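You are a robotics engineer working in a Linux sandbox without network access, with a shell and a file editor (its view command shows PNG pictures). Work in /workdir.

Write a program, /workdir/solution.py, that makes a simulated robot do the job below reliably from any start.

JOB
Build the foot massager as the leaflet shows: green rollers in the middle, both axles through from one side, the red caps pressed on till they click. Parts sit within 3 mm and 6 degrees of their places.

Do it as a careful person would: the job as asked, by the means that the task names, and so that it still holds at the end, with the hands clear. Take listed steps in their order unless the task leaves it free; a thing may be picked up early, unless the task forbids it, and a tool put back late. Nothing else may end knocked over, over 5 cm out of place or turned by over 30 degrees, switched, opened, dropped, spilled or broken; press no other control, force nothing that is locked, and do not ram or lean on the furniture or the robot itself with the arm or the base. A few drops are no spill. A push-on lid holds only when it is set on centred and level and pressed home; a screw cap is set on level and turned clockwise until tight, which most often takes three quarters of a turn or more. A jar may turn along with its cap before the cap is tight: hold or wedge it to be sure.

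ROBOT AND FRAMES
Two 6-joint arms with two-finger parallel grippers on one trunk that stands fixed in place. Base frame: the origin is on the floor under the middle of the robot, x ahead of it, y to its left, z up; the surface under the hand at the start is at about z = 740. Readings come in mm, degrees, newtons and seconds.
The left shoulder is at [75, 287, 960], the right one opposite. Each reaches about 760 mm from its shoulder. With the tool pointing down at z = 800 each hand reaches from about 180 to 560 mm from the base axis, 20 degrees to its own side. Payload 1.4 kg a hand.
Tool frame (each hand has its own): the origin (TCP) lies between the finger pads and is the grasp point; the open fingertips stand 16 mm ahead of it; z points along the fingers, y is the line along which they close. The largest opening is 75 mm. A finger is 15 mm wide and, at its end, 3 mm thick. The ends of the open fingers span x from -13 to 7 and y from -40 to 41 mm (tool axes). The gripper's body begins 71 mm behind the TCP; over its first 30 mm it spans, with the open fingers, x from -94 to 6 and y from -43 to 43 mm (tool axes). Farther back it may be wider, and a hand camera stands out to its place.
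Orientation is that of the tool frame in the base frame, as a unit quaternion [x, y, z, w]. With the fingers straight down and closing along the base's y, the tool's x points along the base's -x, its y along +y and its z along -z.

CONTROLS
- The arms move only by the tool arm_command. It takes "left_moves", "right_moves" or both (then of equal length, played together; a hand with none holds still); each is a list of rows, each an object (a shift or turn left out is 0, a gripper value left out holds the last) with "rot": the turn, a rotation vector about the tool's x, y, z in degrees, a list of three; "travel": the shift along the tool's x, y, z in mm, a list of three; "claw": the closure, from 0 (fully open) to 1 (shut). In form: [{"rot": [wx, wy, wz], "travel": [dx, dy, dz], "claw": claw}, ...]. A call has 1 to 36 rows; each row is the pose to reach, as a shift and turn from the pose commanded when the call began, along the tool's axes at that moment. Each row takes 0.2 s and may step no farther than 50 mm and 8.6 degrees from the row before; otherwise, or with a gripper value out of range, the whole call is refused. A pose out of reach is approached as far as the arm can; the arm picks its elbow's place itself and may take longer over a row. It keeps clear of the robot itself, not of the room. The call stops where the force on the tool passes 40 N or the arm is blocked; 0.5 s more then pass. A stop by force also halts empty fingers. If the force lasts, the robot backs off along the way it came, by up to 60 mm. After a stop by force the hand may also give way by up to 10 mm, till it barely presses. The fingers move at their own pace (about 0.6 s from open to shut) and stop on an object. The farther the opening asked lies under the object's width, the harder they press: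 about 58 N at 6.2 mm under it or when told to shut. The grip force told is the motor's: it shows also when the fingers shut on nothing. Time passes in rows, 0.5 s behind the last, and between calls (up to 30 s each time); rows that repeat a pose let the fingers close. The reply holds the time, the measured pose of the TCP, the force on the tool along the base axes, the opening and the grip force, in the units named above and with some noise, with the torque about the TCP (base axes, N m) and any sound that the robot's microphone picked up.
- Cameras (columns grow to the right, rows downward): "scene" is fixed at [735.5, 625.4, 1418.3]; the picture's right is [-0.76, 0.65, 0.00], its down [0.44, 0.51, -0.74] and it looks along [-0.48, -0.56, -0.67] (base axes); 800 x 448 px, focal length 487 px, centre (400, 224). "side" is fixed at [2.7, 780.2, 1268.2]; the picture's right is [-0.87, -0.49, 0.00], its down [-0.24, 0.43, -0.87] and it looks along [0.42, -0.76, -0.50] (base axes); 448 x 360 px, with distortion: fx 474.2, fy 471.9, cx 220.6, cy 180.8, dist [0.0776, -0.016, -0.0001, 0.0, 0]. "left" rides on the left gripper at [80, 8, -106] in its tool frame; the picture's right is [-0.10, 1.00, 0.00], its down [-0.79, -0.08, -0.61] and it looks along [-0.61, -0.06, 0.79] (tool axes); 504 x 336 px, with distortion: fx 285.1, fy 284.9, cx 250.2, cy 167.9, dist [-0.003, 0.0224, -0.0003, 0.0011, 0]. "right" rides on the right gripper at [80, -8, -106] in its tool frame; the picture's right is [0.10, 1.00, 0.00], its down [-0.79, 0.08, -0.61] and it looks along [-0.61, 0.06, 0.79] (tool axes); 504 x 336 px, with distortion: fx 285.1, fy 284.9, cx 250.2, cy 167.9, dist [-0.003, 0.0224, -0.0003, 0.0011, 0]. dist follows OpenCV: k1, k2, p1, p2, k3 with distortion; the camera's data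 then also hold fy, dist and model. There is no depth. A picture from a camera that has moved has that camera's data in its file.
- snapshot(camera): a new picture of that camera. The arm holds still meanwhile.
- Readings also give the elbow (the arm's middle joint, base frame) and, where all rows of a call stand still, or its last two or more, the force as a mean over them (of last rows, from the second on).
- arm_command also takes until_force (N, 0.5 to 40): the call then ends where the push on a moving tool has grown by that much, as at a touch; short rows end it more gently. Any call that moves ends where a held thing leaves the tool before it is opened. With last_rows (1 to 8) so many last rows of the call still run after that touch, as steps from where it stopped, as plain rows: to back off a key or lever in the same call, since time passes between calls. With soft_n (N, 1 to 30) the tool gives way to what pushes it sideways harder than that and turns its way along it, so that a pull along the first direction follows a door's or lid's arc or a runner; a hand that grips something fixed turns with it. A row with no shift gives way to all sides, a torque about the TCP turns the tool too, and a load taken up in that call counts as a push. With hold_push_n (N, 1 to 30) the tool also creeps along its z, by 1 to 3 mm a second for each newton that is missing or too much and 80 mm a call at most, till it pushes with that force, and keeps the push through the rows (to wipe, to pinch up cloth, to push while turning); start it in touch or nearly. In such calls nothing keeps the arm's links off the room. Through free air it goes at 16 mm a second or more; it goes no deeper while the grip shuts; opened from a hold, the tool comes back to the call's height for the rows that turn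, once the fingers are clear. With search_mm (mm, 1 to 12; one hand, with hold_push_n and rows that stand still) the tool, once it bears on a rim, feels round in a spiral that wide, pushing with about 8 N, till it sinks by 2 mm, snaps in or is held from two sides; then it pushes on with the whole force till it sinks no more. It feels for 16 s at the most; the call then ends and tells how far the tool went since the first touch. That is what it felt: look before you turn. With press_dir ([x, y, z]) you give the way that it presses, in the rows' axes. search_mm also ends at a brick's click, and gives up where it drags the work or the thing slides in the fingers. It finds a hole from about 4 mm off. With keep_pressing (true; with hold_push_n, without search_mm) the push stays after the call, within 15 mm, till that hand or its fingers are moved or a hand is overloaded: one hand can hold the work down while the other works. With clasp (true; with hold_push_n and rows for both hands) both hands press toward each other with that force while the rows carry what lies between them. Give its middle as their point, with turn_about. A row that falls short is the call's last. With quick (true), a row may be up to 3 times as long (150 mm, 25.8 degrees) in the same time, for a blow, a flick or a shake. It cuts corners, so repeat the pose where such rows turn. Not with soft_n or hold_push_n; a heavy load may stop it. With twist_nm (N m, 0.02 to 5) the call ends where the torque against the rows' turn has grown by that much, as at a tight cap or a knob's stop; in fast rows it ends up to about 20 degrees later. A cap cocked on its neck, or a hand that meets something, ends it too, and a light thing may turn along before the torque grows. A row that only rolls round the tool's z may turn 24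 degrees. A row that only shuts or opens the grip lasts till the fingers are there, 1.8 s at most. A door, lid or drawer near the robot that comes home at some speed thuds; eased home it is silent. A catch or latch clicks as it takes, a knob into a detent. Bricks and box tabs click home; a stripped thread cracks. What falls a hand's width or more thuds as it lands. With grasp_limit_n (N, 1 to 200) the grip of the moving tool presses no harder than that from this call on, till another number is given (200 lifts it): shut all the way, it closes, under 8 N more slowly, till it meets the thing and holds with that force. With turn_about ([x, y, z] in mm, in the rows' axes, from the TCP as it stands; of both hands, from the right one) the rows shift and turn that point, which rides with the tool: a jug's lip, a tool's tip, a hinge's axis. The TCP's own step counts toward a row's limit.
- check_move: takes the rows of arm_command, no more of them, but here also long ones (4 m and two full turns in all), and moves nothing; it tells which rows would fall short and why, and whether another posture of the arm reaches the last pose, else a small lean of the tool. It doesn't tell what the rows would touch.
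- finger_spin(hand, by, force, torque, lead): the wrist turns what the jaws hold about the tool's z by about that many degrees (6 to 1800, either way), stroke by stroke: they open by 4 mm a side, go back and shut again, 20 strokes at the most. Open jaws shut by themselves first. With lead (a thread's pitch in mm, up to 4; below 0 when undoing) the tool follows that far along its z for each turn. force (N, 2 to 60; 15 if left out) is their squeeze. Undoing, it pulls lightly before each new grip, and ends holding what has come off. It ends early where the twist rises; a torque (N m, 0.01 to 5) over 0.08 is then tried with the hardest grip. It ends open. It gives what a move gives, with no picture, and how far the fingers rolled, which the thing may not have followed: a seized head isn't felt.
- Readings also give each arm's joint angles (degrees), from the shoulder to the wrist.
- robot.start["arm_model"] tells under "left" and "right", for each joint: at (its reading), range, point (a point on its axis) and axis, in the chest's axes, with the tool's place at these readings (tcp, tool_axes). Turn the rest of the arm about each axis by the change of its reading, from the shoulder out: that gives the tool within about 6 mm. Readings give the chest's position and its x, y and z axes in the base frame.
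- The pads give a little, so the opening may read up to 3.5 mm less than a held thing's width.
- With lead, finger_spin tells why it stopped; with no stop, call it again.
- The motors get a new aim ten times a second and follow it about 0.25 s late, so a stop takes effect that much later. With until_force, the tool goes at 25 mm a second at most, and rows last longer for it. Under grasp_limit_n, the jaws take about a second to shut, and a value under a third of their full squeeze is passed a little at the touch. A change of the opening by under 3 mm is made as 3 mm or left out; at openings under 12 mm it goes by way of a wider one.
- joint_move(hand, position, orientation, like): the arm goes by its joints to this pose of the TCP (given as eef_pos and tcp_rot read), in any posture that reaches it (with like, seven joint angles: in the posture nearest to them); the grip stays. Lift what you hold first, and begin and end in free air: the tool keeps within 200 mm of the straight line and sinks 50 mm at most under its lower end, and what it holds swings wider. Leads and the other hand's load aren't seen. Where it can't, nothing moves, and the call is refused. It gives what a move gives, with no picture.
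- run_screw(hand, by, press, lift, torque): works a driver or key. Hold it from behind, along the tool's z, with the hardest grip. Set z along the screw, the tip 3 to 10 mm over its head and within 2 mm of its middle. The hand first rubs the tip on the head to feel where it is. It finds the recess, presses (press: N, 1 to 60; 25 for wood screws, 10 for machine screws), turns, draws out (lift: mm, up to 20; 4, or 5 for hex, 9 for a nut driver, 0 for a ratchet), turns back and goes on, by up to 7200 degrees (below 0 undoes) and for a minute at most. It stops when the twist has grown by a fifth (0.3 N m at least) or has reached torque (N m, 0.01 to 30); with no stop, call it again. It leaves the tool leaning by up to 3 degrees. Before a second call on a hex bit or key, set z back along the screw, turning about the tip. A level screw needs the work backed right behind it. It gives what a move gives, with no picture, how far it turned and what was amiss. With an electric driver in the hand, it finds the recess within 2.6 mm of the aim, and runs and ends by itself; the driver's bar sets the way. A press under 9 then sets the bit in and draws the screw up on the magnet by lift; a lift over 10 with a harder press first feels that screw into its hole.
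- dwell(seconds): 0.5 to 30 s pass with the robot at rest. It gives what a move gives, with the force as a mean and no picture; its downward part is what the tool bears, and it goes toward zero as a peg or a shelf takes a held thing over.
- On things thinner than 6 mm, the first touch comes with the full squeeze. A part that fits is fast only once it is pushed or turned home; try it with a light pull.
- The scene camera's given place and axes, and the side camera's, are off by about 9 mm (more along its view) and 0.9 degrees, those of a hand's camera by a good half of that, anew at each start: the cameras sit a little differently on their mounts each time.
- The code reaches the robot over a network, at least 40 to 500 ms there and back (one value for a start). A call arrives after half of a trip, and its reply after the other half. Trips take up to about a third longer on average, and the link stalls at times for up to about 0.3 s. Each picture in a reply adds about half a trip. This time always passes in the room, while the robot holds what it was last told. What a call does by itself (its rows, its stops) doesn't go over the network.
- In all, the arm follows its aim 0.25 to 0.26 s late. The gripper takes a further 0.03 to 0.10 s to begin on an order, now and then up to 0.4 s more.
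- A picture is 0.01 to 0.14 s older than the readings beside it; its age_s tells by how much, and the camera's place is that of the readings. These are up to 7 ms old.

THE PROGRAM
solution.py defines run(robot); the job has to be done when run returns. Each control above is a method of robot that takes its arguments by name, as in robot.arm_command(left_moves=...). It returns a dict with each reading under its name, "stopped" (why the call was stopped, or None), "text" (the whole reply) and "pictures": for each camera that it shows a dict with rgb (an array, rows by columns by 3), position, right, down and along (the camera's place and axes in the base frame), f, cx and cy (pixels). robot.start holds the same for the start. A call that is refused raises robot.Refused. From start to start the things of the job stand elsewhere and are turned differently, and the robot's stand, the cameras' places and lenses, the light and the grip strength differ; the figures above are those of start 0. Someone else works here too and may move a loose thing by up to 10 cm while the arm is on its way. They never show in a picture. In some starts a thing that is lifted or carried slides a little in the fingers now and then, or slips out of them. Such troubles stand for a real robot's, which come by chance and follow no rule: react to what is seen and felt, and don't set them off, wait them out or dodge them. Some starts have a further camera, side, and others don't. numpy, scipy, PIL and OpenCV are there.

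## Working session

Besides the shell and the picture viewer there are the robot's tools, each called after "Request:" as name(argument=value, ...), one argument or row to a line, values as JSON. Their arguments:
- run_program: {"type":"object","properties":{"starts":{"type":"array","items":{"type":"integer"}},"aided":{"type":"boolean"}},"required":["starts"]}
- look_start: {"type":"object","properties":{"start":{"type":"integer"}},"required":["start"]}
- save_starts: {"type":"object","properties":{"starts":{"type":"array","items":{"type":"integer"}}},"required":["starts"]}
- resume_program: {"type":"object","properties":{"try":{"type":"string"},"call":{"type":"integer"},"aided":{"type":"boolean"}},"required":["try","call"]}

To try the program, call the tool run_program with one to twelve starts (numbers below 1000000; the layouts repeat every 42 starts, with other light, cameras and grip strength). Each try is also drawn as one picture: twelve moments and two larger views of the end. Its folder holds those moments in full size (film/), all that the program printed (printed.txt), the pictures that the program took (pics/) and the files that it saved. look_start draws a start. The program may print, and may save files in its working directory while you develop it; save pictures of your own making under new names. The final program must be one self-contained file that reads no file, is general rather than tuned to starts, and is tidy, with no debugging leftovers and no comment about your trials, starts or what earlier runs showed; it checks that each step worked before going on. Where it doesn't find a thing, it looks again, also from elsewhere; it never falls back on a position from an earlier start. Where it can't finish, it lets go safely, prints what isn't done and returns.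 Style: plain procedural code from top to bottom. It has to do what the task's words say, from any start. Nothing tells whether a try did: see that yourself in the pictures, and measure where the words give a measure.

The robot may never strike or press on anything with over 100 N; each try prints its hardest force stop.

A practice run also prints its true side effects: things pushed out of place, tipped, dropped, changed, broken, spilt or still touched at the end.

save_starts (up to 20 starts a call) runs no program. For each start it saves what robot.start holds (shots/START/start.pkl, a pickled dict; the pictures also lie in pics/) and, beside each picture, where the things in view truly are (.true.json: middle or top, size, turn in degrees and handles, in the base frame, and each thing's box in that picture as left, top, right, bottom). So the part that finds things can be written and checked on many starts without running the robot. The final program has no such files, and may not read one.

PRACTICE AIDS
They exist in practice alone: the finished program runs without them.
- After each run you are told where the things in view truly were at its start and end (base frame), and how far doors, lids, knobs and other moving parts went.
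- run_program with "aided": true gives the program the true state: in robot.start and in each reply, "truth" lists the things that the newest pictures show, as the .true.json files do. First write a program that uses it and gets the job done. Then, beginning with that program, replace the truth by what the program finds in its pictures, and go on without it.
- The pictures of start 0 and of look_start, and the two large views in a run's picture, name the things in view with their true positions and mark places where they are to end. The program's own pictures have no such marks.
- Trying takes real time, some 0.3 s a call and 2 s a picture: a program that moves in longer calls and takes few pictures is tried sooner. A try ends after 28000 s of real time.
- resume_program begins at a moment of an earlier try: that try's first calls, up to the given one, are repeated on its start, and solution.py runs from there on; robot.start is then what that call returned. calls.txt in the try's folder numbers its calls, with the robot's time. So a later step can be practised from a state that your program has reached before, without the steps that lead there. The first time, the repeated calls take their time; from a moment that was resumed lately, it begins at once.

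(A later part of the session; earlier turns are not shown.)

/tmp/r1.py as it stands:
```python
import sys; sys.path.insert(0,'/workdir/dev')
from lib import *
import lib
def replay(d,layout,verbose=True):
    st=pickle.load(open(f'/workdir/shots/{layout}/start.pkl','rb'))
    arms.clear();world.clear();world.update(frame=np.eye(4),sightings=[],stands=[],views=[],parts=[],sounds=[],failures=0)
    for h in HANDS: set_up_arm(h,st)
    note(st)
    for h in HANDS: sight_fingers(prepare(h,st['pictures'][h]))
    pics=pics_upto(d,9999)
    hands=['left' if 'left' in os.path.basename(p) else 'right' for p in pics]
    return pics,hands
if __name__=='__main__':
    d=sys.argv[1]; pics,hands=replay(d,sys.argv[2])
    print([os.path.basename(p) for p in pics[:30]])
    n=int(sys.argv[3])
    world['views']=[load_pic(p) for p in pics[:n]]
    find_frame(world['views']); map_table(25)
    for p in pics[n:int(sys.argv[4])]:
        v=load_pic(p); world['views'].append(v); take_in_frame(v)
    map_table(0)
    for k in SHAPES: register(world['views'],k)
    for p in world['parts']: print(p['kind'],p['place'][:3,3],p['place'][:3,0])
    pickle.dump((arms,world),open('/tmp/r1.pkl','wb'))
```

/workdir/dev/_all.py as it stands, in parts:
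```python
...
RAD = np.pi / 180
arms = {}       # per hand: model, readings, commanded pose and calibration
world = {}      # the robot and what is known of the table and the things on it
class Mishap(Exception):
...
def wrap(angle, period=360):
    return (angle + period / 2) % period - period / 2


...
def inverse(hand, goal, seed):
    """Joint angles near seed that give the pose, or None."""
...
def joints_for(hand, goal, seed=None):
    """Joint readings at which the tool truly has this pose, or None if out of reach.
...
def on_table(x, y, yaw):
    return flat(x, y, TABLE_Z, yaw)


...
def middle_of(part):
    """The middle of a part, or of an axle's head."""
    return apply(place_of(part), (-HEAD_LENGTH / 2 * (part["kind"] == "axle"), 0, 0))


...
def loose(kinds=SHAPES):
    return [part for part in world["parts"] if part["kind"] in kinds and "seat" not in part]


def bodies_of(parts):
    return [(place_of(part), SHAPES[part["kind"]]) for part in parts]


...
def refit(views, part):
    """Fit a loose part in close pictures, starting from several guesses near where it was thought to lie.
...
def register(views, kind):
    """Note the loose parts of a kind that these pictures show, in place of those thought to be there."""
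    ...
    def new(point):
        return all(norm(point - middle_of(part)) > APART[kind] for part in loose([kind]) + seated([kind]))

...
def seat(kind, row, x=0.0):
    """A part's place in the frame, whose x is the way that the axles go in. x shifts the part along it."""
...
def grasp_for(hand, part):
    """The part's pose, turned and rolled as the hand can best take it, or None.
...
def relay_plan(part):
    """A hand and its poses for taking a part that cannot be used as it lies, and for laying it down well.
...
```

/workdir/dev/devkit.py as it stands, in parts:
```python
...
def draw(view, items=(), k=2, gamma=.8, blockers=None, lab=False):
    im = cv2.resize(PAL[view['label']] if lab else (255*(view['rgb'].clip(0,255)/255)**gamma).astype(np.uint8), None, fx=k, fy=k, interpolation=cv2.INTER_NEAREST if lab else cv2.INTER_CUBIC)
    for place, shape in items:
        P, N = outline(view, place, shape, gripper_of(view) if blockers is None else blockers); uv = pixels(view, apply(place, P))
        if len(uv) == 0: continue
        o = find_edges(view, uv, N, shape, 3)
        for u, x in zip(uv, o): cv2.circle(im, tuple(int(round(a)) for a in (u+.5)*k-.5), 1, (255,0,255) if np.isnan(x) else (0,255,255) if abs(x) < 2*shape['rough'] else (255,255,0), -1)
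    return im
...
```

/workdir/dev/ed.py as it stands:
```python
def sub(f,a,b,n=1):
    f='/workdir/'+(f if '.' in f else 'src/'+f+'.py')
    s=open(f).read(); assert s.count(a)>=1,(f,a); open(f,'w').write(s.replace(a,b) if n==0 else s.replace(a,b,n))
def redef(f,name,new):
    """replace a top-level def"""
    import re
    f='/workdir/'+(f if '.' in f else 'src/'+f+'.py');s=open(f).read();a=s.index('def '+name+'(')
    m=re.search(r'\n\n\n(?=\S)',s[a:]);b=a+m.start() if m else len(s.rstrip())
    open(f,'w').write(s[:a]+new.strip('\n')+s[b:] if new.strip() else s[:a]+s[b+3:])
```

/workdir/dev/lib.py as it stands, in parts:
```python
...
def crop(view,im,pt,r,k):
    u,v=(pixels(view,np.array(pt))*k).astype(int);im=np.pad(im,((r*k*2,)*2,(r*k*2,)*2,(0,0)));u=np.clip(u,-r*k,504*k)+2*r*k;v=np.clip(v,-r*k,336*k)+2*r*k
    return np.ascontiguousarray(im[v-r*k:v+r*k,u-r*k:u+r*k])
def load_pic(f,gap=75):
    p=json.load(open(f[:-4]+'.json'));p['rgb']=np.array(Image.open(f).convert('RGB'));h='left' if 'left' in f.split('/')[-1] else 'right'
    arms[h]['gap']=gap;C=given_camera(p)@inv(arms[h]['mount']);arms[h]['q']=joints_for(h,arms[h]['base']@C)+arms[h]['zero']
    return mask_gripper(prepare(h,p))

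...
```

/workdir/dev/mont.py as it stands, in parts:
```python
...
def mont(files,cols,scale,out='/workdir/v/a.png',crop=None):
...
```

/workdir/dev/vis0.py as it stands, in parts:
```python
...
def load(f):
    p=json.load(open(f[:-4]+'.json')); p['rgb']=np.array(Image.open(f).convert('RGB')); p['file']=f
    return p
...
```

View /workdir/runs/064_start192/film.png

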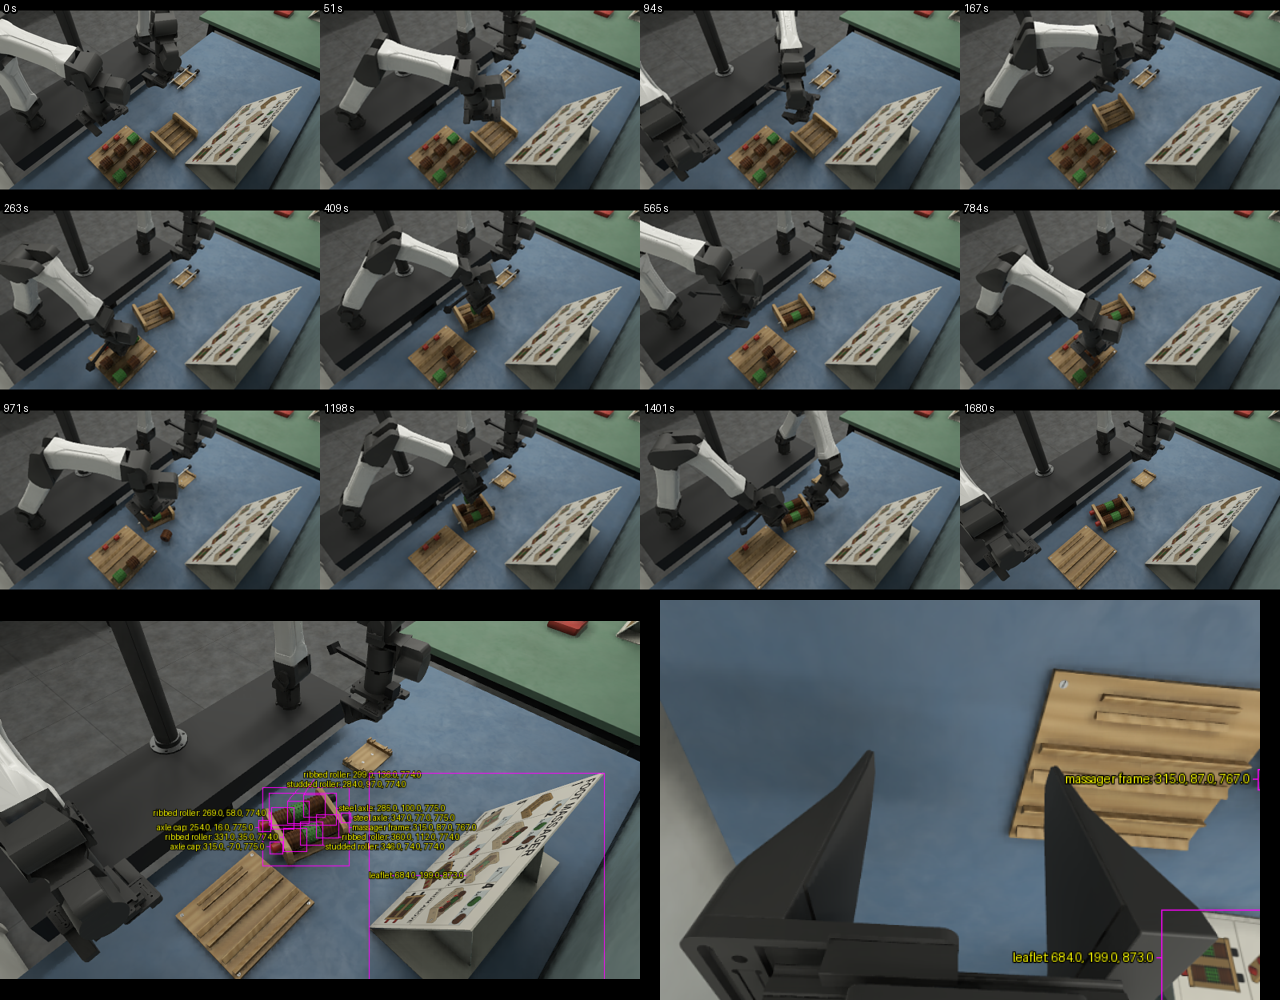

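```bash
cd /workdir && ls shots/0 shots/0/pics; python3 -c "
import json,glob
f=glob.glob('shots/0/pics/*scene*.true.json')[0]
d=json.load(open(f))
for t in (d if isinstance(d,list) else d.get('things',d)): print(t)
" | cut -c1-330; grep -h TRUTH runs/04[0-2]*/log.txt | grep -v "no frame" | tail -3 | cut -c1-400; tail -2 runs/064_start200/calls.txt runs/064_start192/calls.txt
```

```text
shots/0:
pics
start.pkl

shots/0/pics:
000_left.json
000_left.png
000_left.true.json
000_right.json
000_right.png
000_right.true.json
000_scene.json
000_scene.png
000_scene.true.json
000_side.json
000_side.png
000_side.true.json
{'name': 'massager frame', 'centre': [426.0, 309.0, 767.0], 'size': [152.0, 140.0, 54.0], 'yaw': 79.0, 'tilt': 0, 'foot_top_z': [740.0, 794.0], 'box': [369, 287, 498, 414]}
{'name': 'ribbed roller', 'centre': [426.0, -170.0, 772.0], 'size': [44.0, 44.0, 39.0], 'yaw': 65.0, 'tilt': 90, 'foot_top_z': [750.0, 794.0], 'box': [265, 182, 292, 208]}
{'name': 'studded roller', 'centre': [426.0, -310.0, 772.0], 'size': [44.0, 44.0, 39.0], 'yaw': -96.0, 'tilt': 90, 'foot_top_z': [750.0, 794.0], 'box': [237, 154, 260, 177]}
{'name': 'ribbed roller', 'centre': [351.0, -240.0, 772.0], 'size': [44.0, 44.0, 39.0], 'yaw': -145.0, 'tilt': 90, 'foot_top_z': [750.0, 794.0], 'box': [281, 155, 305, 179]}
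{'name': 'ribbed roller', 'centre': [351.0, -310.0, 772.0], 'size': [44.0, 44.0, 39.0], 'yaw': -158.0, 'tilt': 90, 'foot_top_z': [750.0, 794.0], 'box': [266, 142, 289, 165]}
{'name': 'studded roller', 'centre': [351.0, -170.0, 772.0], 'size': [44.0, 44.0, 39.0], 'yaw': -12.0, 'tilt': 90, 'foot_top_z': [750.0, 794.0], 'box': [297, 169, 321, 193]}
{'name': 'ribbed roller', 'centre': [426.0, -240.0, 772.0], 'size': [44.0, 44.0, 39.0], 'yaw': -96.0, 'tilt': 90, 'foot_top_z': [750.0, 794.0], 'box': [250, 167, 275, 192]}
{'name': 'steel axle', 'centre': [254.0, 271.0, 760.0], 'size': [22.0, 22.0, 188.0], 'yaw': 0.0, 'tilt': 90, 'foot_top_z': [747.0, 773.0], 'box': [451, 250, 535, 316]}
{'name': 'steel axle', 'centre': [308.0, 271.0, 760.0], 'size': [22.0, 22.0, 188.0], 'yaw': 0.0, 'tilt': 90, 'foot_top_z': [747.0, 773.0], 'box': [430, 263, 513, 334]}
{'name': 'axle cap', 'centre': [291.0, -211.0, 761.0], 'size': [22.0, 22.0, 21.0], 'yaw': 90.0, 'tilt': 90, 'foot_top_z': [750.0, 772.0], 'box': [317, 161, 329, 173]}
{'name': 'axle cap', 'centre': [291.0, -271.0, 761.0], 'size': [22.0, 22.0, 21.0], 'yaw': 90.0, 'tilt': 90, 'foot_top_z': [750.0, 772.0], 'box': [303, 150, 316, 161]}
{'name': 'leaflet', 'centre': [659.0, 95.0, 873.0], 'size': [420.0, 193.0, 265.0], 'yaw': -93.0, 'tilt': 0, 'foot_top_z': [740.0, 1005.0], 'box': [97, 164, 354, 448]}
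[593 922s] TRUTH frame [305.0, -16.0, 767.0] 265.0 ribb[-36.  33.  34.] stud[  3.9 -32.8  34. ] ribb[41.2 33.7 34. ] ribb[ 42.  -32.5  34. ] stud[ 3.1 33.4 34. ] ribb[-35.2 -33.2  34. ] stee[ -2.2 -32.3  35. ] stee[-2.9 32.9 35. ] axle[86.4 33.7 35. ] axle[ 87.2 -32.5  35. ]
[656 1005s] TRUTH frame [305.0, -16.0, 767.0] 265.0 ribb[-41.1  33.5  34. ] stud[ -0.1 -33.1  34. ] ribb[41.2 33.7 34. ] ribb[ 42.  -32.5  34. ] stud[ 0.1 33.1 34. ] ribb[-40.3 -32.6  34. ] stee[ -2.2 -32.3  35. ] stee[-3.  33.9 35. ] axle[86.4 33.7 35. ] axle[ 87.2 -32.5  35. ]
[666 1027s] TRUTH frame [305.0, -16.0, 767.0] 265.0 ribb[-41.1  33.5  34. ] stud[ -0.1 -33.1  34. ] ribb[41.2 33.7 34. ] ribb[ 42.  -32.5  34. ] stud[ 0.1 33.1 34. ] ribb[-40.3 -32.6  34. ] stee[ -2.2 -32.3  35. ] stee[-3.  33.9 35. ] axle[86.4 33.7 35. ] axle[ 87.2 -32.5  35. ]tail: option used in invalid context -- 2
```

View /workdir/start0/pics/000_scene.png

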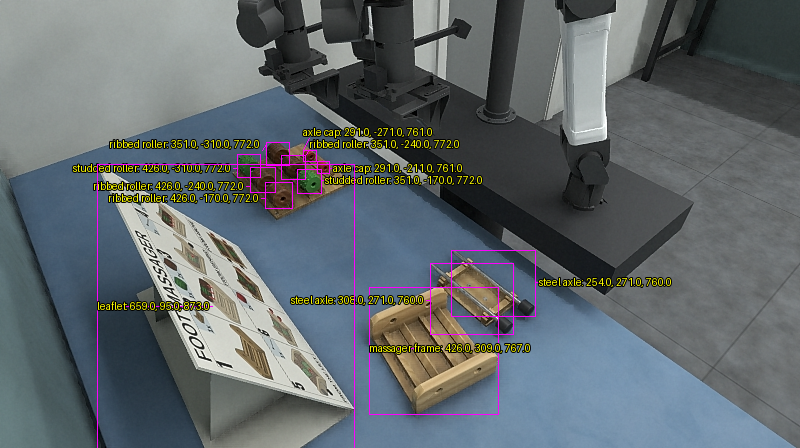

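```bash
cd /workdir && cat dev/leaf.py | head -40; ls pics v | head -60; grep -h "shifted" runs/059*/log.txt runs/048*/log.txt | cut -c1-120 | head -40
```

```text
def run(robot):
    robot = Spy(robot)
    world.update(robot=robot, sightings=[], stands=[], views=[], parts=[], sounds=[], misses=0)
    restore(RESUME); note(robot.start) if "left_eef_pos" in robot.start else None
    for target, d in (((625, -70, 815), 260), ((625, -70, 815), 200), ((625, -70, 815), 180), ((625, -40, 815), 190)):
        v = look("right", target, -3, 62, d, 22)
        say(v is not None and v["camera"][:3, 3])
pics:

v:
a.png
b.png
f191.png
m171.png
m182.png
m191.png
[379 640s] shifted brown 6.52 [-1.   0.7 -0.1  0.   0.2 -0.1]
[692 1147s] shifted brown -4.86 [-0.5  0.3 -0.1  0.2  0.1 -0.2]
[710 1170s] shifted brown -4.72 [-0.5  0.1  0.1  0.   0.1  0.3]
[725 1190s] shifted green -3.28 [ 0.6  0.2 -0.   0.1 -0.1 -0.1]
[744 1214s] shifted green -2.75 [-0.4  0.2  0.2  0.4  0.2  0.2]
[426 784s] shifted brown -4.32 [ 2.3 -0.8  0.4 -0.3 -0.6  0. ]
[709 1313s] shifted brown -5.16 [-0.3 -0.2  0.2  0.1  0.1 -0. ]
[726 1338s] shifted brown -4.90 [ 0.3 -0.3 -0.8 -0.   0.  -0.1]
[740 1358s] shifted green -3.34 [ 0.5  0.1 -0.1  0.3 -0.1  0. ]
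[758 1384s] shifted green -3.49 [-1.4  0.2  0.3  0.4  0.2  0.1]
[777 1420s] shifted green 1.39 [ 0.8 -0.4 -0.4 -0.2 -0.3 -0.1]
[212 360s] shifted brown 4.48 [-2.3  0.7  0.9  0.1  0.4 -0. ]
[440 662s] shifted brown 5.03 [-2.9  0.7  0.9  0.1  0.6  0. ]
[736 1101s] shifted brown -4.95 [ 0.  -0.5  0.4  0.  -0.3  0.1]
[753 1120s] shifted brown -4.51 [-1.5 -0.8 -0.2 -0.2  0.1 -0.1]
[772 1142s] shifted green -2.99 [ 0.4 -0.5 -0.2 -0.1 -0.4 -0.1]
[791 1163s] shifted green -2.64 [ 1.2 -0.8 -0.6 -0.  -0.2 -0.1]
[810 1191s] shifted green -1.51 [-0.3  0.  -0.1  0.1  0.2  0.1]
[242 415s] shifted brown 4.17 [-2.3  0.9  0.2  0.1  0.4  0.1]
[725 1092s] shifted brown -3.92 [-0.5 -0.4 -0.7 -0.3 -0.2 -0.1]
[742 1112s] shifted brown -3.52 [ 1.9 -1.3 -0.4 -0.3 -0.6  0. ]
[759 1131s] shifted green -2.71 [ 0.2 -0.2  0.4 -0.1 -0.1  0.1]
[772 1145s] shifted green -2.75 [-0.5 -0.2  0.4 -0.   0.1  0. ]
[811 1435s] shifted brown -4.92 [ 0.9  0.3  0.2 -0.1 -0.2  0.1]
[829 1458s] shifted brown -4.53 [ 0.5 -0.7  0.2 -0.1 -0.1 -0.1]
[847 1481s] shifted green -3.33 [-0.4  0.  -0.4  0.  -0.1 -0.1]
[865 1504s] shifted green -2.70 [ 0.   0.1  0.5  0.2  0.1 -0. ]
[767 1330s] shifted brown -4.97 [-0.4 -0.3  0.2 -0.2 -0.1 -0.1]
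[784 1351s] shifted brown -4.83 [ 0.6 -0.1 -0.3  0.   0.1 -0.1]
[803 1374s] shifted green -3.38 [ 0.2 -0.1  0.3 -0.   0.2 -0.2]
[821 1396s] shifted green -3.08 [-0.4 -1.6 -0.3 -0.1  0.1  0.2]
[840 1427s] shifted brown -1.69 [-0.6 -0.1  0.   0.3  0.   0.2]
[216 361s] shifted brown 3.93 [-1.9  0.1  0.2  0.1  0.5  0.2]
[860 1338s] shifted brown -4.01 [ 0.5 -0.5  0.4 -0.1 -0.1  0. ]
[876 1355s] shifted brown -3.89 [-0.2 -0.2  0.4 -0.1 -0.1  0. ]
[895 1376s] shifted green -2.92 [ 0.8 -0.3  0.6 -0.1 -0.1 -0.1]
[913 1397s] shifted green -2.97 [ 0.4  0.3  0.2  0.1  0.  -0.1]
[438 718s] shifted brown -5.65 [ 0.7 -0.7  0.4 -0.  -0.1 -0.1]
[836 1395s] shifted brown -3.90 [-0.4 -0.   0.2  0.   0.2 -0.1]
[853 1415s] shifted brown -4.07 [ 0.2 -0.   0.2  0.1 -0.2  0. ]
```

```bash
cd /workdir && grep -l "625, -70, 815" runs/*/solution.py; for d in $(grep -l "625, -70, 815" runs/*/solution.py | xargs -n1 dirname); do ls $d/pics; done
```

```text
runs/026_start0/solution.py
566_right.json
566_right.png
568_right.json
568_right.png
570_right.json
570_right.png
572_right.json
572_right.png
```

```bash
cd /workdir && python3 -c "
from PIL import Image
a=[Image.open(f'runs/026_start0/pics/{n}_right.png').resize((1008,672),Image.LANCZOS) for n in (566,570)]
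m=Image.new('RGB',(1008,1344)); m.paste(a[0],(0,0)); m.paste(a[1],(0,672)); m.save('v/leaf.png')"
```

```text
(no output)
```

View /workdir/v/leaf.png

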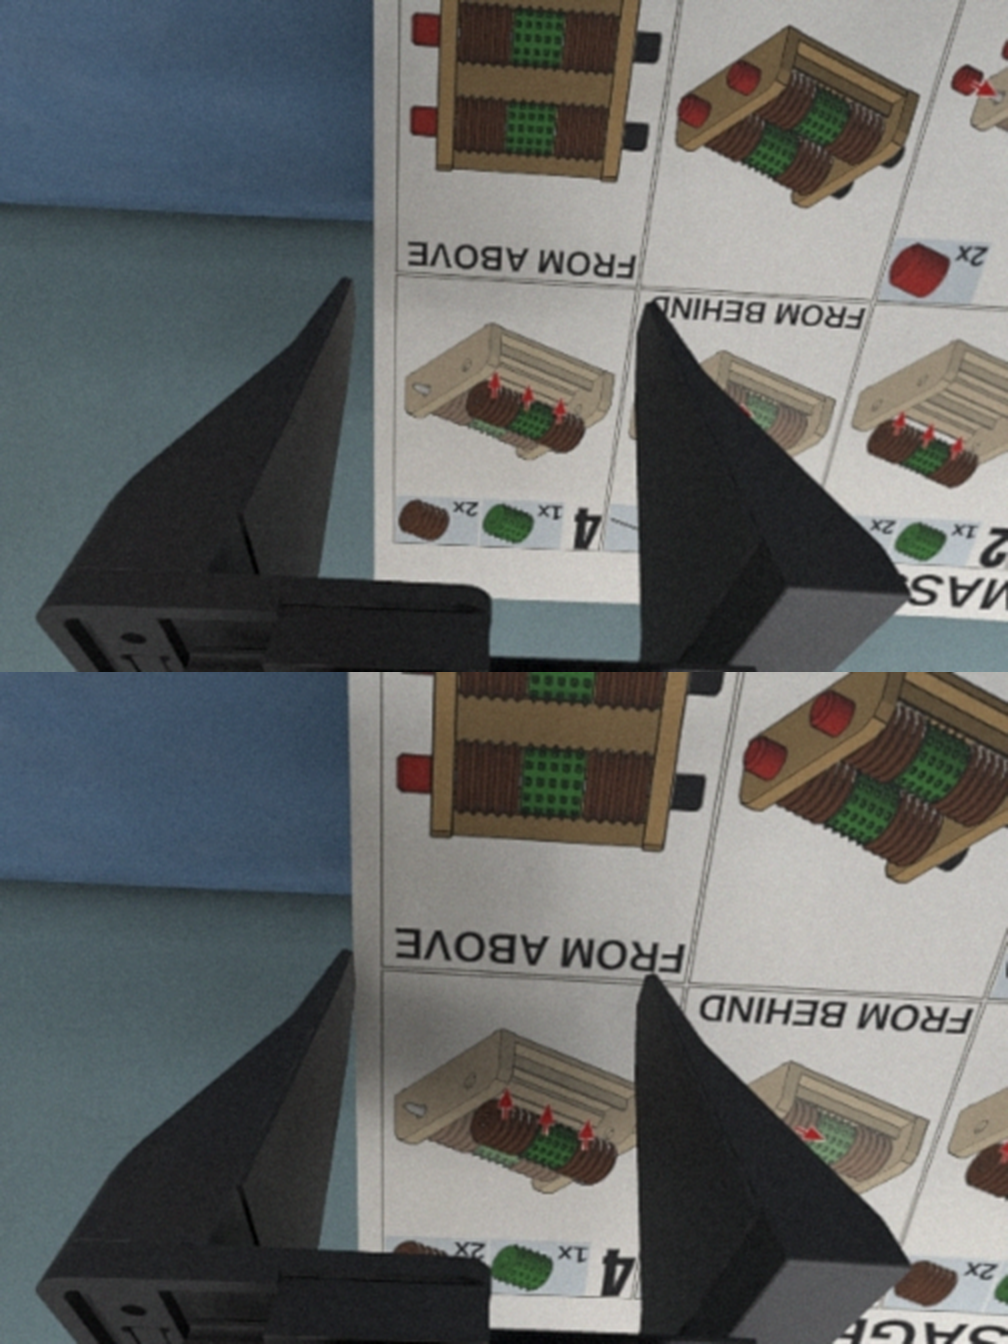

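```bash
cd /workdir && cat dev/mont.py; python3 - <<'EOF'
import glob,os
d='runs/064_start192'
snaps=[(int(l.split()[0]),float(l.split()[1])) for l in open(d+'/calls.txt') if 'snapshot' in l]
pics=sorted((p for p in glob.glob(d+'/pics/*.png') if not os.path.basename(p).startswith('000')),key=lambda p:int(os.path.basename(p).split('_')[0]))
print(len(snaps),len(pics))
print([(i,n,int(t),os.path.basename(p)[:-4]) for i,((n,t),p) in enumerate(zip(snaps,pics)) if 520<t<1080])
EOF
```

```text
import sys,glob
from PIL import Image, ImageDraw
def mont(files,cols,scale,out='/workdir/v/a.png',crop=None):
    ims=[Image.open(f).convert('RGB') if isinstance(f,str) else Image.fromarray(f) for f in files]
    if crop: ims=[i.crop(crop) for i in ims]
    ims=[i.resize((int(i.width*scale),int(i.height*scale)),Image.LANCZOS) for i in ims]
    w=max(i.width for i in ims);h=max(i.height for i in ims)
    W=Image.new('RGB',(w*cols,h*((len(ims)+cols-1)//cols)))
    for k,i in enumerate(ims):
        if isinstance(files[k],str): ImageDraw.Draw(i).text((3,3),files[k].split('/')[-1],fill=(255,255,0))
        W.paste(i,((k%cols)*w,(k//cols)*h))
    W.save(out)
if __name__=='__main__':
    d=glob.glob(f'/workdir/runs/{sys.argv[1]}*')[0]
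    cols=int(sys.argv[2]);sc=float(sys.argv[3])
    al=[f for f in sorted(glob.glob(f'{d}/pics/*.png'),key=lambda f:int(f.split('/')[-1].split('_')[0])) if '/000_' not in f]
    fs=[al[int(a)] for a in sys.argv[4:]]
    mont(fs,cols,sc)
185 185
[(70, 294, 521, '336_right'), (71, 299, 526, '341_right'), (72, 304, 539, '347_right'), (73, 306, 541, '349_right'), (74, 318, 561, '361_right'), (75, 320, 565, '364_right'), (76, 322, 569, '366_right'), (77, 326, 580, '370_right'), (78, 328, 582, '372_right'), (79, 331, 591, '375_right'), (80, 333, 596, '378_right'), (81, 337, 605, '382_right'), (82, 339, 607, '384_right'), (83, 351, 627, '396_right'), (84, 353, 632, '399_right'), (85, 355, 636, '401_right'), (86, 359, 646, '405_right'), (87, 361, 648, '407_right'), (88, 373, 666, '420_right'), (89, 375, 670, '422_right'), (90, 377, 674, '424_right'), (91, 382, 688, '429_right'), (92, 384, 690, '431_right'), (93, 387, 699, '434_right'), (94, 389, 703, '437_right'), (95, 393, 711, '441_right'), (96, 395, 713, '443_right'), (97, 407, 732, '455_right'), (98, 409, 737, '457_right'), (99, 411, 741, '460_right'), (100, 415, 751, '464_right'), (101, 417, 753, '466_right'), (102, 420, 762, '469_right'), (103, 422, 768, '471_right'), (104, 426, 776, '475_right'), (105, 428, 778, '477_right'), (106, 442, 801, '492_right'), (107, 444, 805, '494_right'), (108, 446, 810, '496_right'), (109, 450, 819, '500_right'), (110, 452, 821, '502_right'), (111, 465, 841, '516_right'), (112, 467, 845, '518_right'), (113, 469, 849, '520_right'), (114, 474, 863, '525_right'), (115, 476, 865, '527_right'), (116, 479, 874, '531_right'), (117, 481, 878, '533_right'), (118, 485, 885, '537_right'), (119, 487, 888, '539_right'), (120, 500, 908, '552_right'), (121, 502, 912, '554_right'), (122, 504, 916, '556_right'),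 (123, 508, 927, '561_right'), (124, 510, 929, '563_right'), (125, 529, 971, '583_right'), (126, 531, 976, '585_right'), (127, 533, 980, '587_right'), (128, 538, 992, '592_right'), (129, 540, 995, '594_right'), (130, 543, 1000, '597_right'), (131, 545, 1006, '599_right'), (132, 559, 1028, '614_right'), (133, 587, 1067, '642_right'), (134, 589, 1069, '644_right'), (135, 592, 1074, '647_right')]
```

```bash
cd /workdir && python3 dev/mont.py 064_start192 5 0.6 $(seq 72 101)
```

```text
(no output)
```

View /workdir/v/a.png

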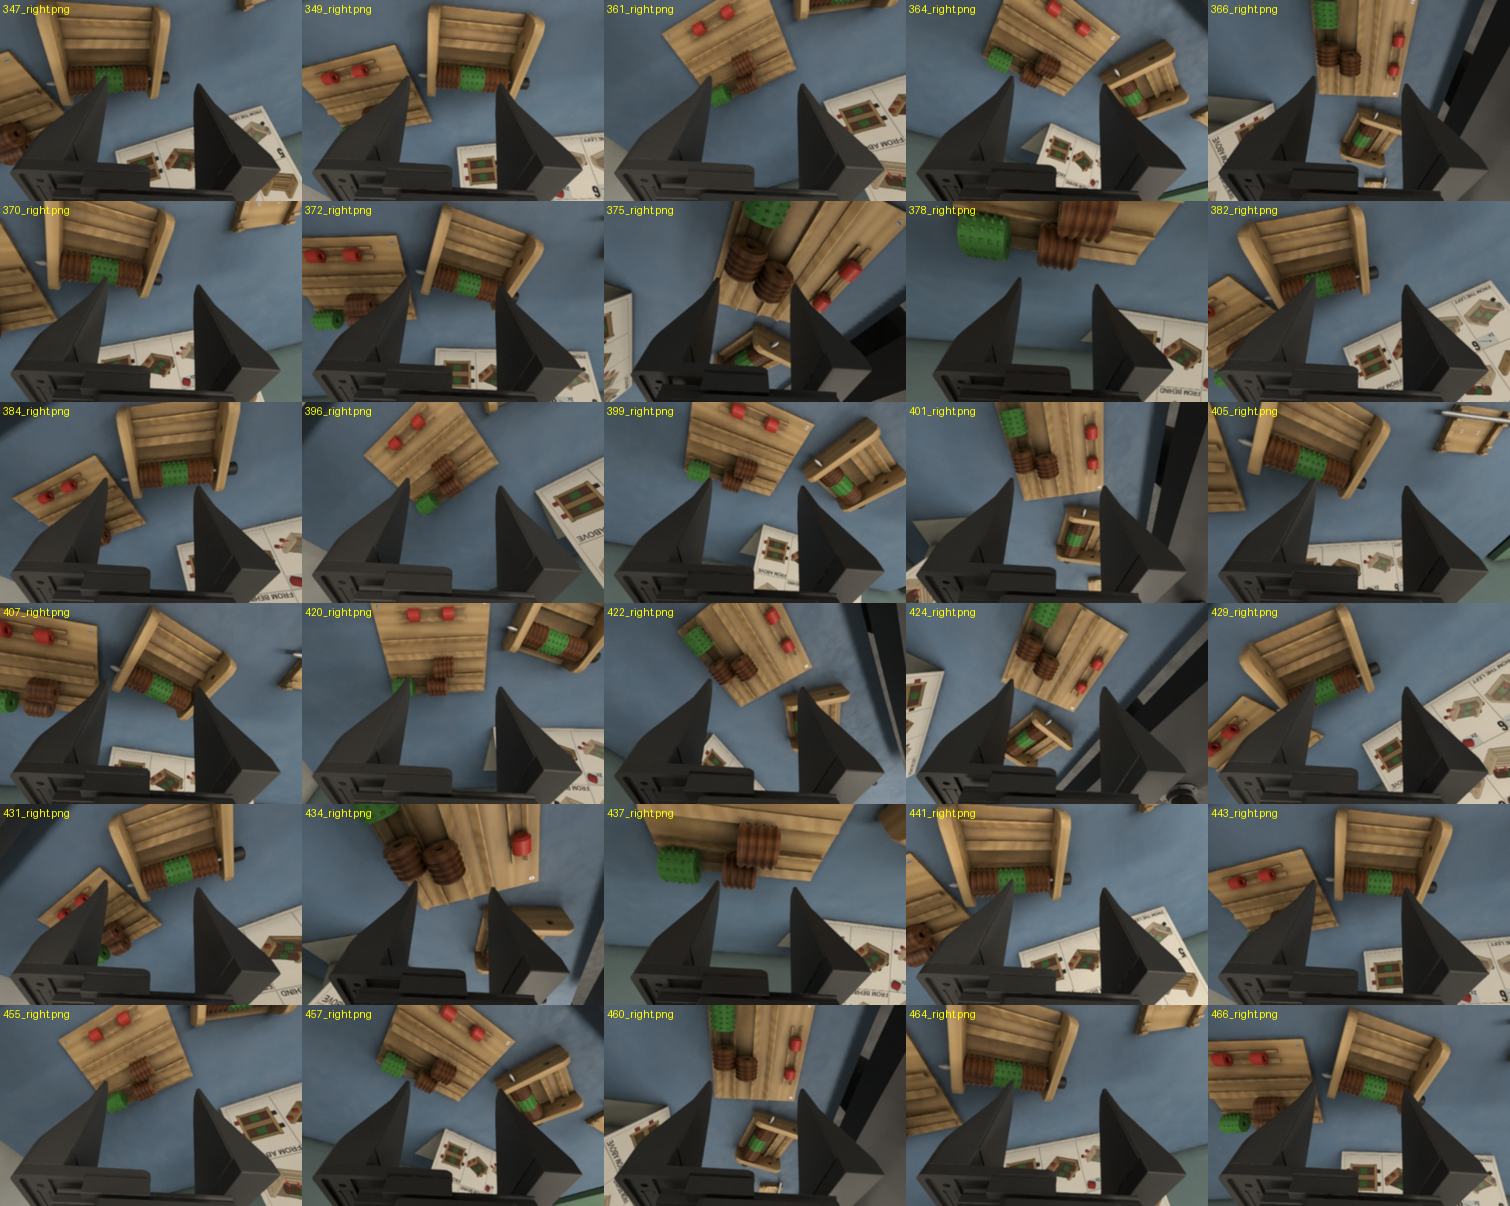

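```bash
cd /workdir && python3 dev/mont.py 064_start192 5 0.6 $(seq 102 131); python3 - <<'EOF'
import sys; sys.path.insert(0,'dev')
from mont import mont
d='runs/064_start192/pics/'
mont([d+f'{n}_right.png' for n in (375,378,434,437)],2,1.4,out='v/b.png')
EOF
python3 /tmp/r1.py runs/064_start192 24 12 22 2>&1 | tail -14 | cut -c1-200
```

```text
['004_left.png', '006_left.png', '009_left.png', '011_left.png', '014_left.png', '016_left.png', '020_right.png', '023_right.png', '025_right.png', '028_right.png', '030_right.png', '033_right.png', '
Traceback (most recent call last):
  File "/tmp/r1.py", line 17, in <module>
    world['views']=[load_pic(p) for p in pics[:n]]
                    ~~~~~~~~^^^
  File "/workdir/dev/lib.py", line 19, in load_pic
    arms[h]['gap']=gap;C=given_camera(p)@inv(arms[h]['mount']);arms[h]['q']=joints_for(h,arms[h]['base']@C)+arms[h]['zero']
                                                                            ~~~~~~~~~~~~~~~~~~~~~~~~~~~~~~~^~~~~~~~~~~~~~~~
TypeError: unsupported operand type(s) for +: 'NoneType' and 'float'
```

View /workdir/v/a.png

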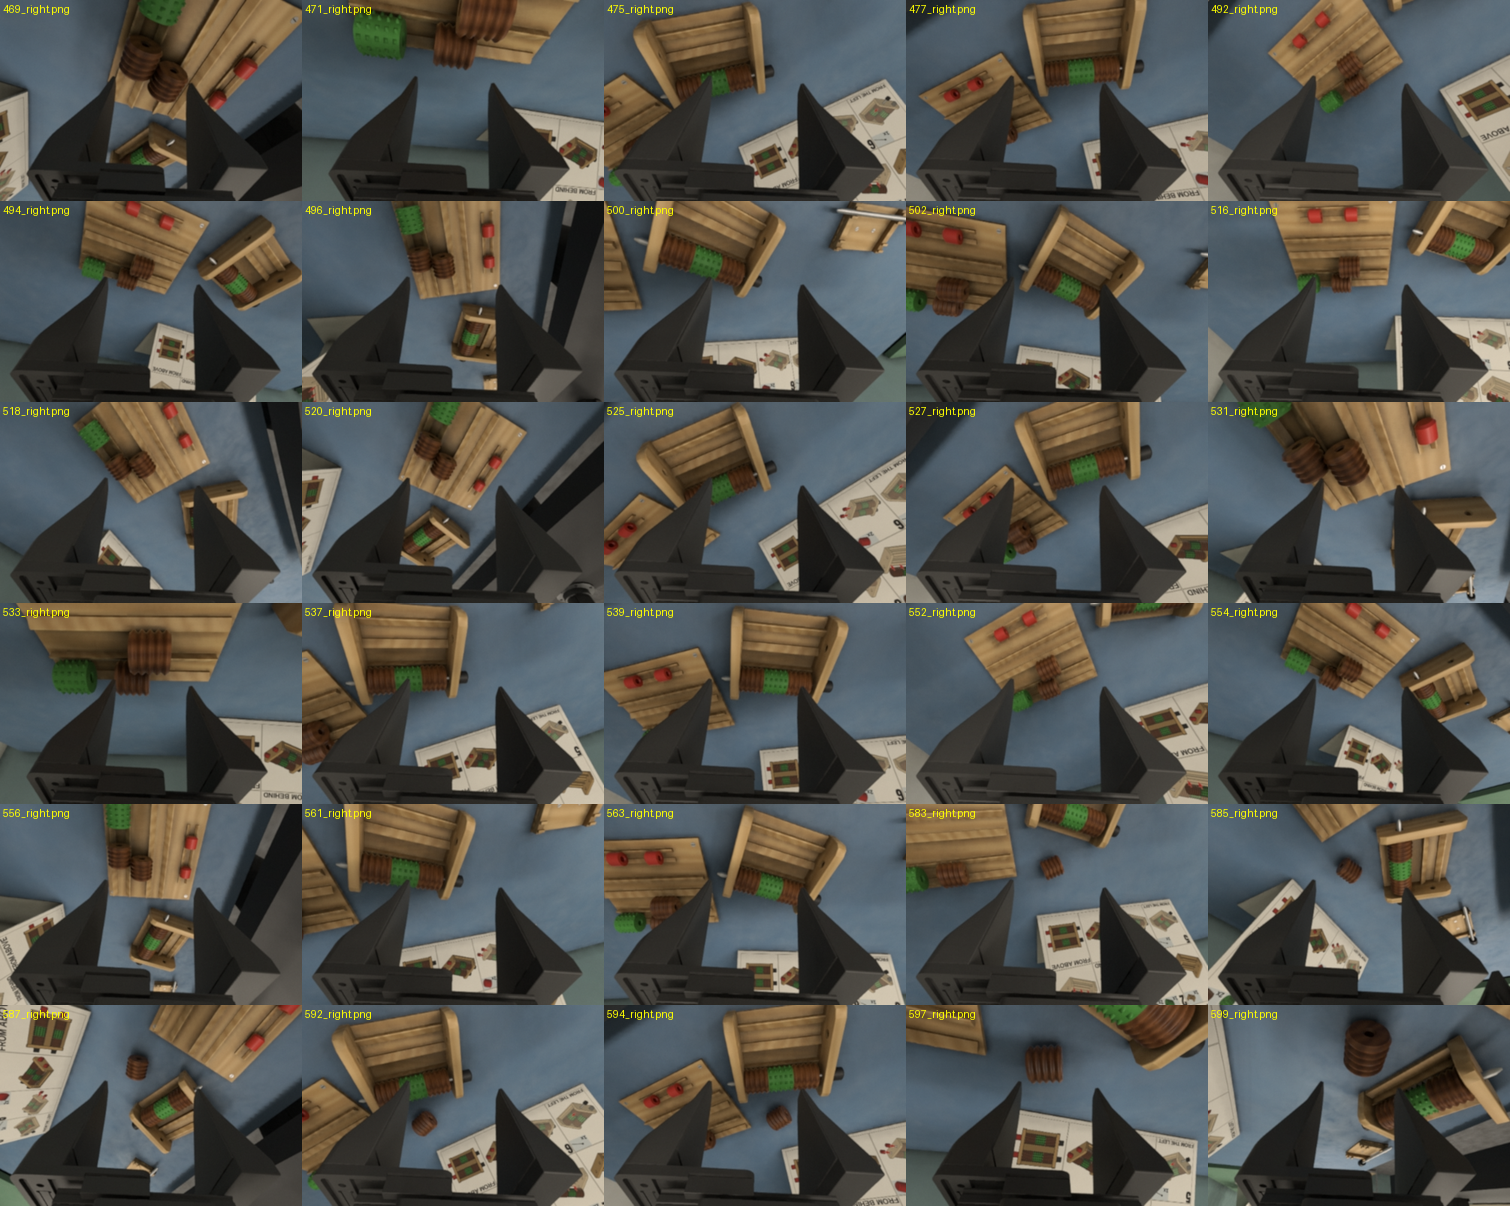

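```bash
cd /workdir && python3 - <<'EOF'
import sys; sys.path.insert(0,'dev')
from ed import *
sub('dev/lib.py',"arms[h]['q']=joints_for(h,arms[h]['base']@C)+arms[h]['zero']","arms[h]['q']=any_q(h,C)")
sub('dev/lib.py',"def load_pic(","""def any_q(h,C):
    arm=arms[h]; way=C[:3,3]-arm['points'][0]; sw=np.arctan2(way[1],way[0])/RAD; hd=np.arctan2(-C[0,1],C[1,1])/RAD
    return inverse(h,C,[sw*arm['axes'][0,2],35,90,55,90,wrap(hd-sw)*np.sign(arm['axes'][5,2])])
def load_pic(""")
EOF
python3 /tmp/r1.py runs/064_start192 24 12 22 2>&1 | tail -10 | cut -c1-200
cat > /tmp/r6.py <<'EOF'
import sys; sys.path.insert(0,'/workdir/dev')
from lib import *
d='runs/064_start192/pics/'
A,W=pickle.load(open('/tmp/r1.pkl','rb')); arms.update(A); world.update(W)
base=[p for p in world['parts'] if p['kind']=='cap' or p['kind']=='green' and p['place'][0,3]>400]
world['frame']=on_table(320,85,-108)
ims=[]
for ns,cl in (((361,364,366),(375,378)),((396,399,401),None),((420,422,424),(434,437)),((455,457,460),(469,471)),((492,494,496),None),((516,518,520),(531,533)),((552,554,556),None)):
    world['parts']=base+[dict(kind=k,side=s,seat=seat(k,1,s*41)) for k,s in (('brown',-1),('green',0),('brown',1))]
    V=[load_pic(d+f'{n}_right.png') for n in ns]
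    register(V,'brown')
    print(ns,[(p['place'][:3,3],p['place'][:3,0],grasp_for('right',p) is not None) for p in loose(['brown'])])
    for v in V: ims.append(crop(v,draw(v,bodies_of(loose(['brown'])),k=3),(415,-125,772),45,3))
    if cl:
        C=[load_pic(d+f'{n}_right.png',62) for n in cl]
        for p in loose(['brown']):
            f=refit(C,p); print('   refit',f['place'][:3,3],f['place'][:3,0],f['agree'],round(f['share'],2),f['sure'])
    parts=sorted(loose(['brown']), key=lambda part: norm(middle_of(part) - world["frame"][:3, 3]))
    pl=relay_plan(parts[0])
    if pl: print('   plan',pl[0],pl[1][:3,3],'closing',pl[1][:3,1],'z',pl[1][:3,2])
mont(ims,6,0.9)
EOF
python3 /tmp/r6.py | cut -c1-230
```

```text
[0 0s]    identify cap [ 292. -176.  758.] 2 52 1.00 2 [ 297.84 -175.6   755.64] [-0.32  9.99  0.44]
[0 0s]    identify axle [164. -56. 758.] 1 17 0.14 0 [173.91 -54.69 758.  ] [9.91 1.31 0.  ]
brown [428.28 -71.71 775.59] [0.05 1.   0.  ]
brown [ 358.26 -215.05  770.81] [-0.04  1.    0.  ]
brown [ 356.37 -144.54  773.95] [1.   0.02 0.  ]
brown [ 436.47 -147.76  768.15] [0.01 1.   0.  ]
green [357.32 -72.85 774.94] [0.03 1.   0.  ]
green [ 432.88 -217.41  769.4 ] [-0.15  0.99  0.  ]
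cap [ 295.91 -114.66  759.43] [0.03 1.   0.  ]
cap [ 297.84 -175.6   755.64] [-0.03  1.    0.  ]
[0 0s]    identify brown [ 432. -144.  769.] 3 91 0.71 3 [ 426.81 -145.42  772.37] [9.95 0.33 0.97]
[0 0s]    identify brown [ 392. -128.  769.] 3 102 0.74 3 [ 387.87 -130.1   784.73] [ 9.93 -0.27  1.13]
(361, 364, 366) [(array([ 387.87, -130.1 ,  784.73]), array([ 1.  , -0.03,  0.  ]), True), (array([ 426.81, -145.42,  772.37]), array([1.  , 0.03, 0.  ]), True)]
   refit [ 385.94 -126.32  778.83] [0.98 0.2  0.  ] 54 0.72 1
   refit [ 429.96 -146.67  774.75] [0.01 1.   0.  ] 94 0.72 2
   plan right [ 387.87 -130.1   792.73] closing [0.03 1.   0.  ] z [ 0. -0. -1.]
[0 0s]    identify brown [ 432. -144.  769.] 3 92 0.72 3 [ 429.65 -146.37  772.2 ] [-1.18  9.93  0.03]
[0 0s]    identify brown [ 392. -128.  769.] 3 104 0.79 3 [ 388.01 -129.73  776.39] [0.08 9.99 0.47]
(396, 399, 401) [(array([ 388.01, -129.73,  776.39]), array([0.01, 1.  , 0.  ]), False), (array([ 429.65, -146.37,  772.2 ]), array([-0.12,  0.99,  0.  ]), False)]
   plan right [ 388.01 -129.73  784.39] closing [0.01 1.   0.  ] z [ 0. -0. -1.]
[0 0s]    identify brown [ 432. -144.  769.] 3 105 0.80 3 [ 430.98 -144.32  767.1 ] [-0.01  9.94  1.1 ]
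[0 0s]    identify brown [ 388. -124.  769.] 3 112 0.83 3 [ 388.09 -127.19  778.09] [ 9.98 -0.1   0.57]
(420, 422, 424) [(array([ 388.09, -127.19,  778.09]), array([ 1.  , -0.01,  0.  ]), True), (array([ 430.98, -144.32,  767.1 ]), array([-0.,  1.,  0.]), False)]
   refit [ 389.71 -128.05  779.91] [0.03 1.   0.  ] 104 0.76 2
   refit [ 430.36 -143.93  774.1 ] [0.01 1.   0.  ] 71 0.7 1
   plan right [ 388.09 -127.19  786.09] closing [0.01 1.   0.  ] z [ 0. -0. -1.]
[0 0s]    identify brown [ 432. -144.  769.] 3 94 0.73 3 [ 430.59 -145.54  769.98] [-0.32  9.96  0.8 ]
[0 0s]    identify brown [ 392. -124.  769.] 3 111 0.82 3 [ 388.03 -128.35  777.37] [-0.76  9.97  0.13]
(455, 457, 460) [(array([ 388.03, -128.35,  777.37]), array([-0.08,  1.  ,  0.  ]), False), (array([ 430.59, -145.54,  769.98]), array([-0.03,  1.  ,  0.  ]), False)]
   refit [ 388.24 -131.44  783.56] [ 0.08  0.99 -0.13] 69 0.62 1
   refit [ 429.96 -145.93  774.78] [0.01 1.   0.  ] 96 0.7 2
   plan right [ 388.03 -128.35  785.37] closing [-0.08  1.    0.  ] z [ 0.  0. -1.]
[0 0s]    identify brown [ 432. -144.  769.] 3 95 0.74 3 [ 429.2  -144.9   772.64] [-1.58  9.87  0.05]
[0 0s]    identify brown [ 392. -124.  769.] 3 106 0.80 3 [ 388.27 -126.58  776.06] [0.34 9.99 0.24]
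(492, 494, 496) [(array([ 388.27, -126.58,  776.06]), array([0.03, 1.  , 0.  ]), False), (array([ 429.2 , -144.9 ,  772.64]), array([-0.16,  0.99,  0.  ]), False)]
   plan right [ 388.27 -126.58  784.06] closing [0.03 1.   0.  ] z [ 0. -0. -1.]
[0 0s]    identify brown [ 432. -144.  769.] 3 106 0.82 3 [ 431.01 -144.27  768.47] [0.12 9.9  1.43]
[0 0s]    identify brown [ 392. -120.  769.] 3 109 0.83 3 [ 388.54 -123.5   779.79] [ 9.99 -0.23  0.45]
(516, 518, 520) [(array([ 388.54, -123.5 ,  779.79]), array([ 1.  , -0.02,  0.  ]), True), (array([ 431.01, -144.27,  768.47]), array([0.01, 1.  , 0.  ]), False)]
   refit [ 389.85 -122.75  779.05] [0.03 1.   0.  ] 100 0.71 2
   refit [ 431.42 -143.39  774.51] [0.08 1.   0.  ] 62 0.67 1
   plan right [ 388.54 -123.5   787.79] closing [0.02 1.   0.  ] z [ 0. -0. -1.]
[0 0s]    identify brown [ 432. -144.  769.] 3 96 0.73 3 [ 429.18 -145.73  772.45] [-1.02  9.95 -0.1 ]
[0 0s]    identify brown [ 392. -120.  769.] 3 104 0.78 3 [ 387.82 -124.21  777.49] [-1.01  9.91  0.83]
(552, 554, 556) [(array([ 387.82, -124.21,  777.49]), array([-0.1 ,  0.99,  0.  ]), True), (array([ 429.18, -145.73,  772.45]), array([-0.1 ,  0.99,  0.  ]), False)]
   plan right [ 387.82 -124.21  785.49] closing [-0.99 -0.1   0.  ] z [-0.  0. -1.]
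```

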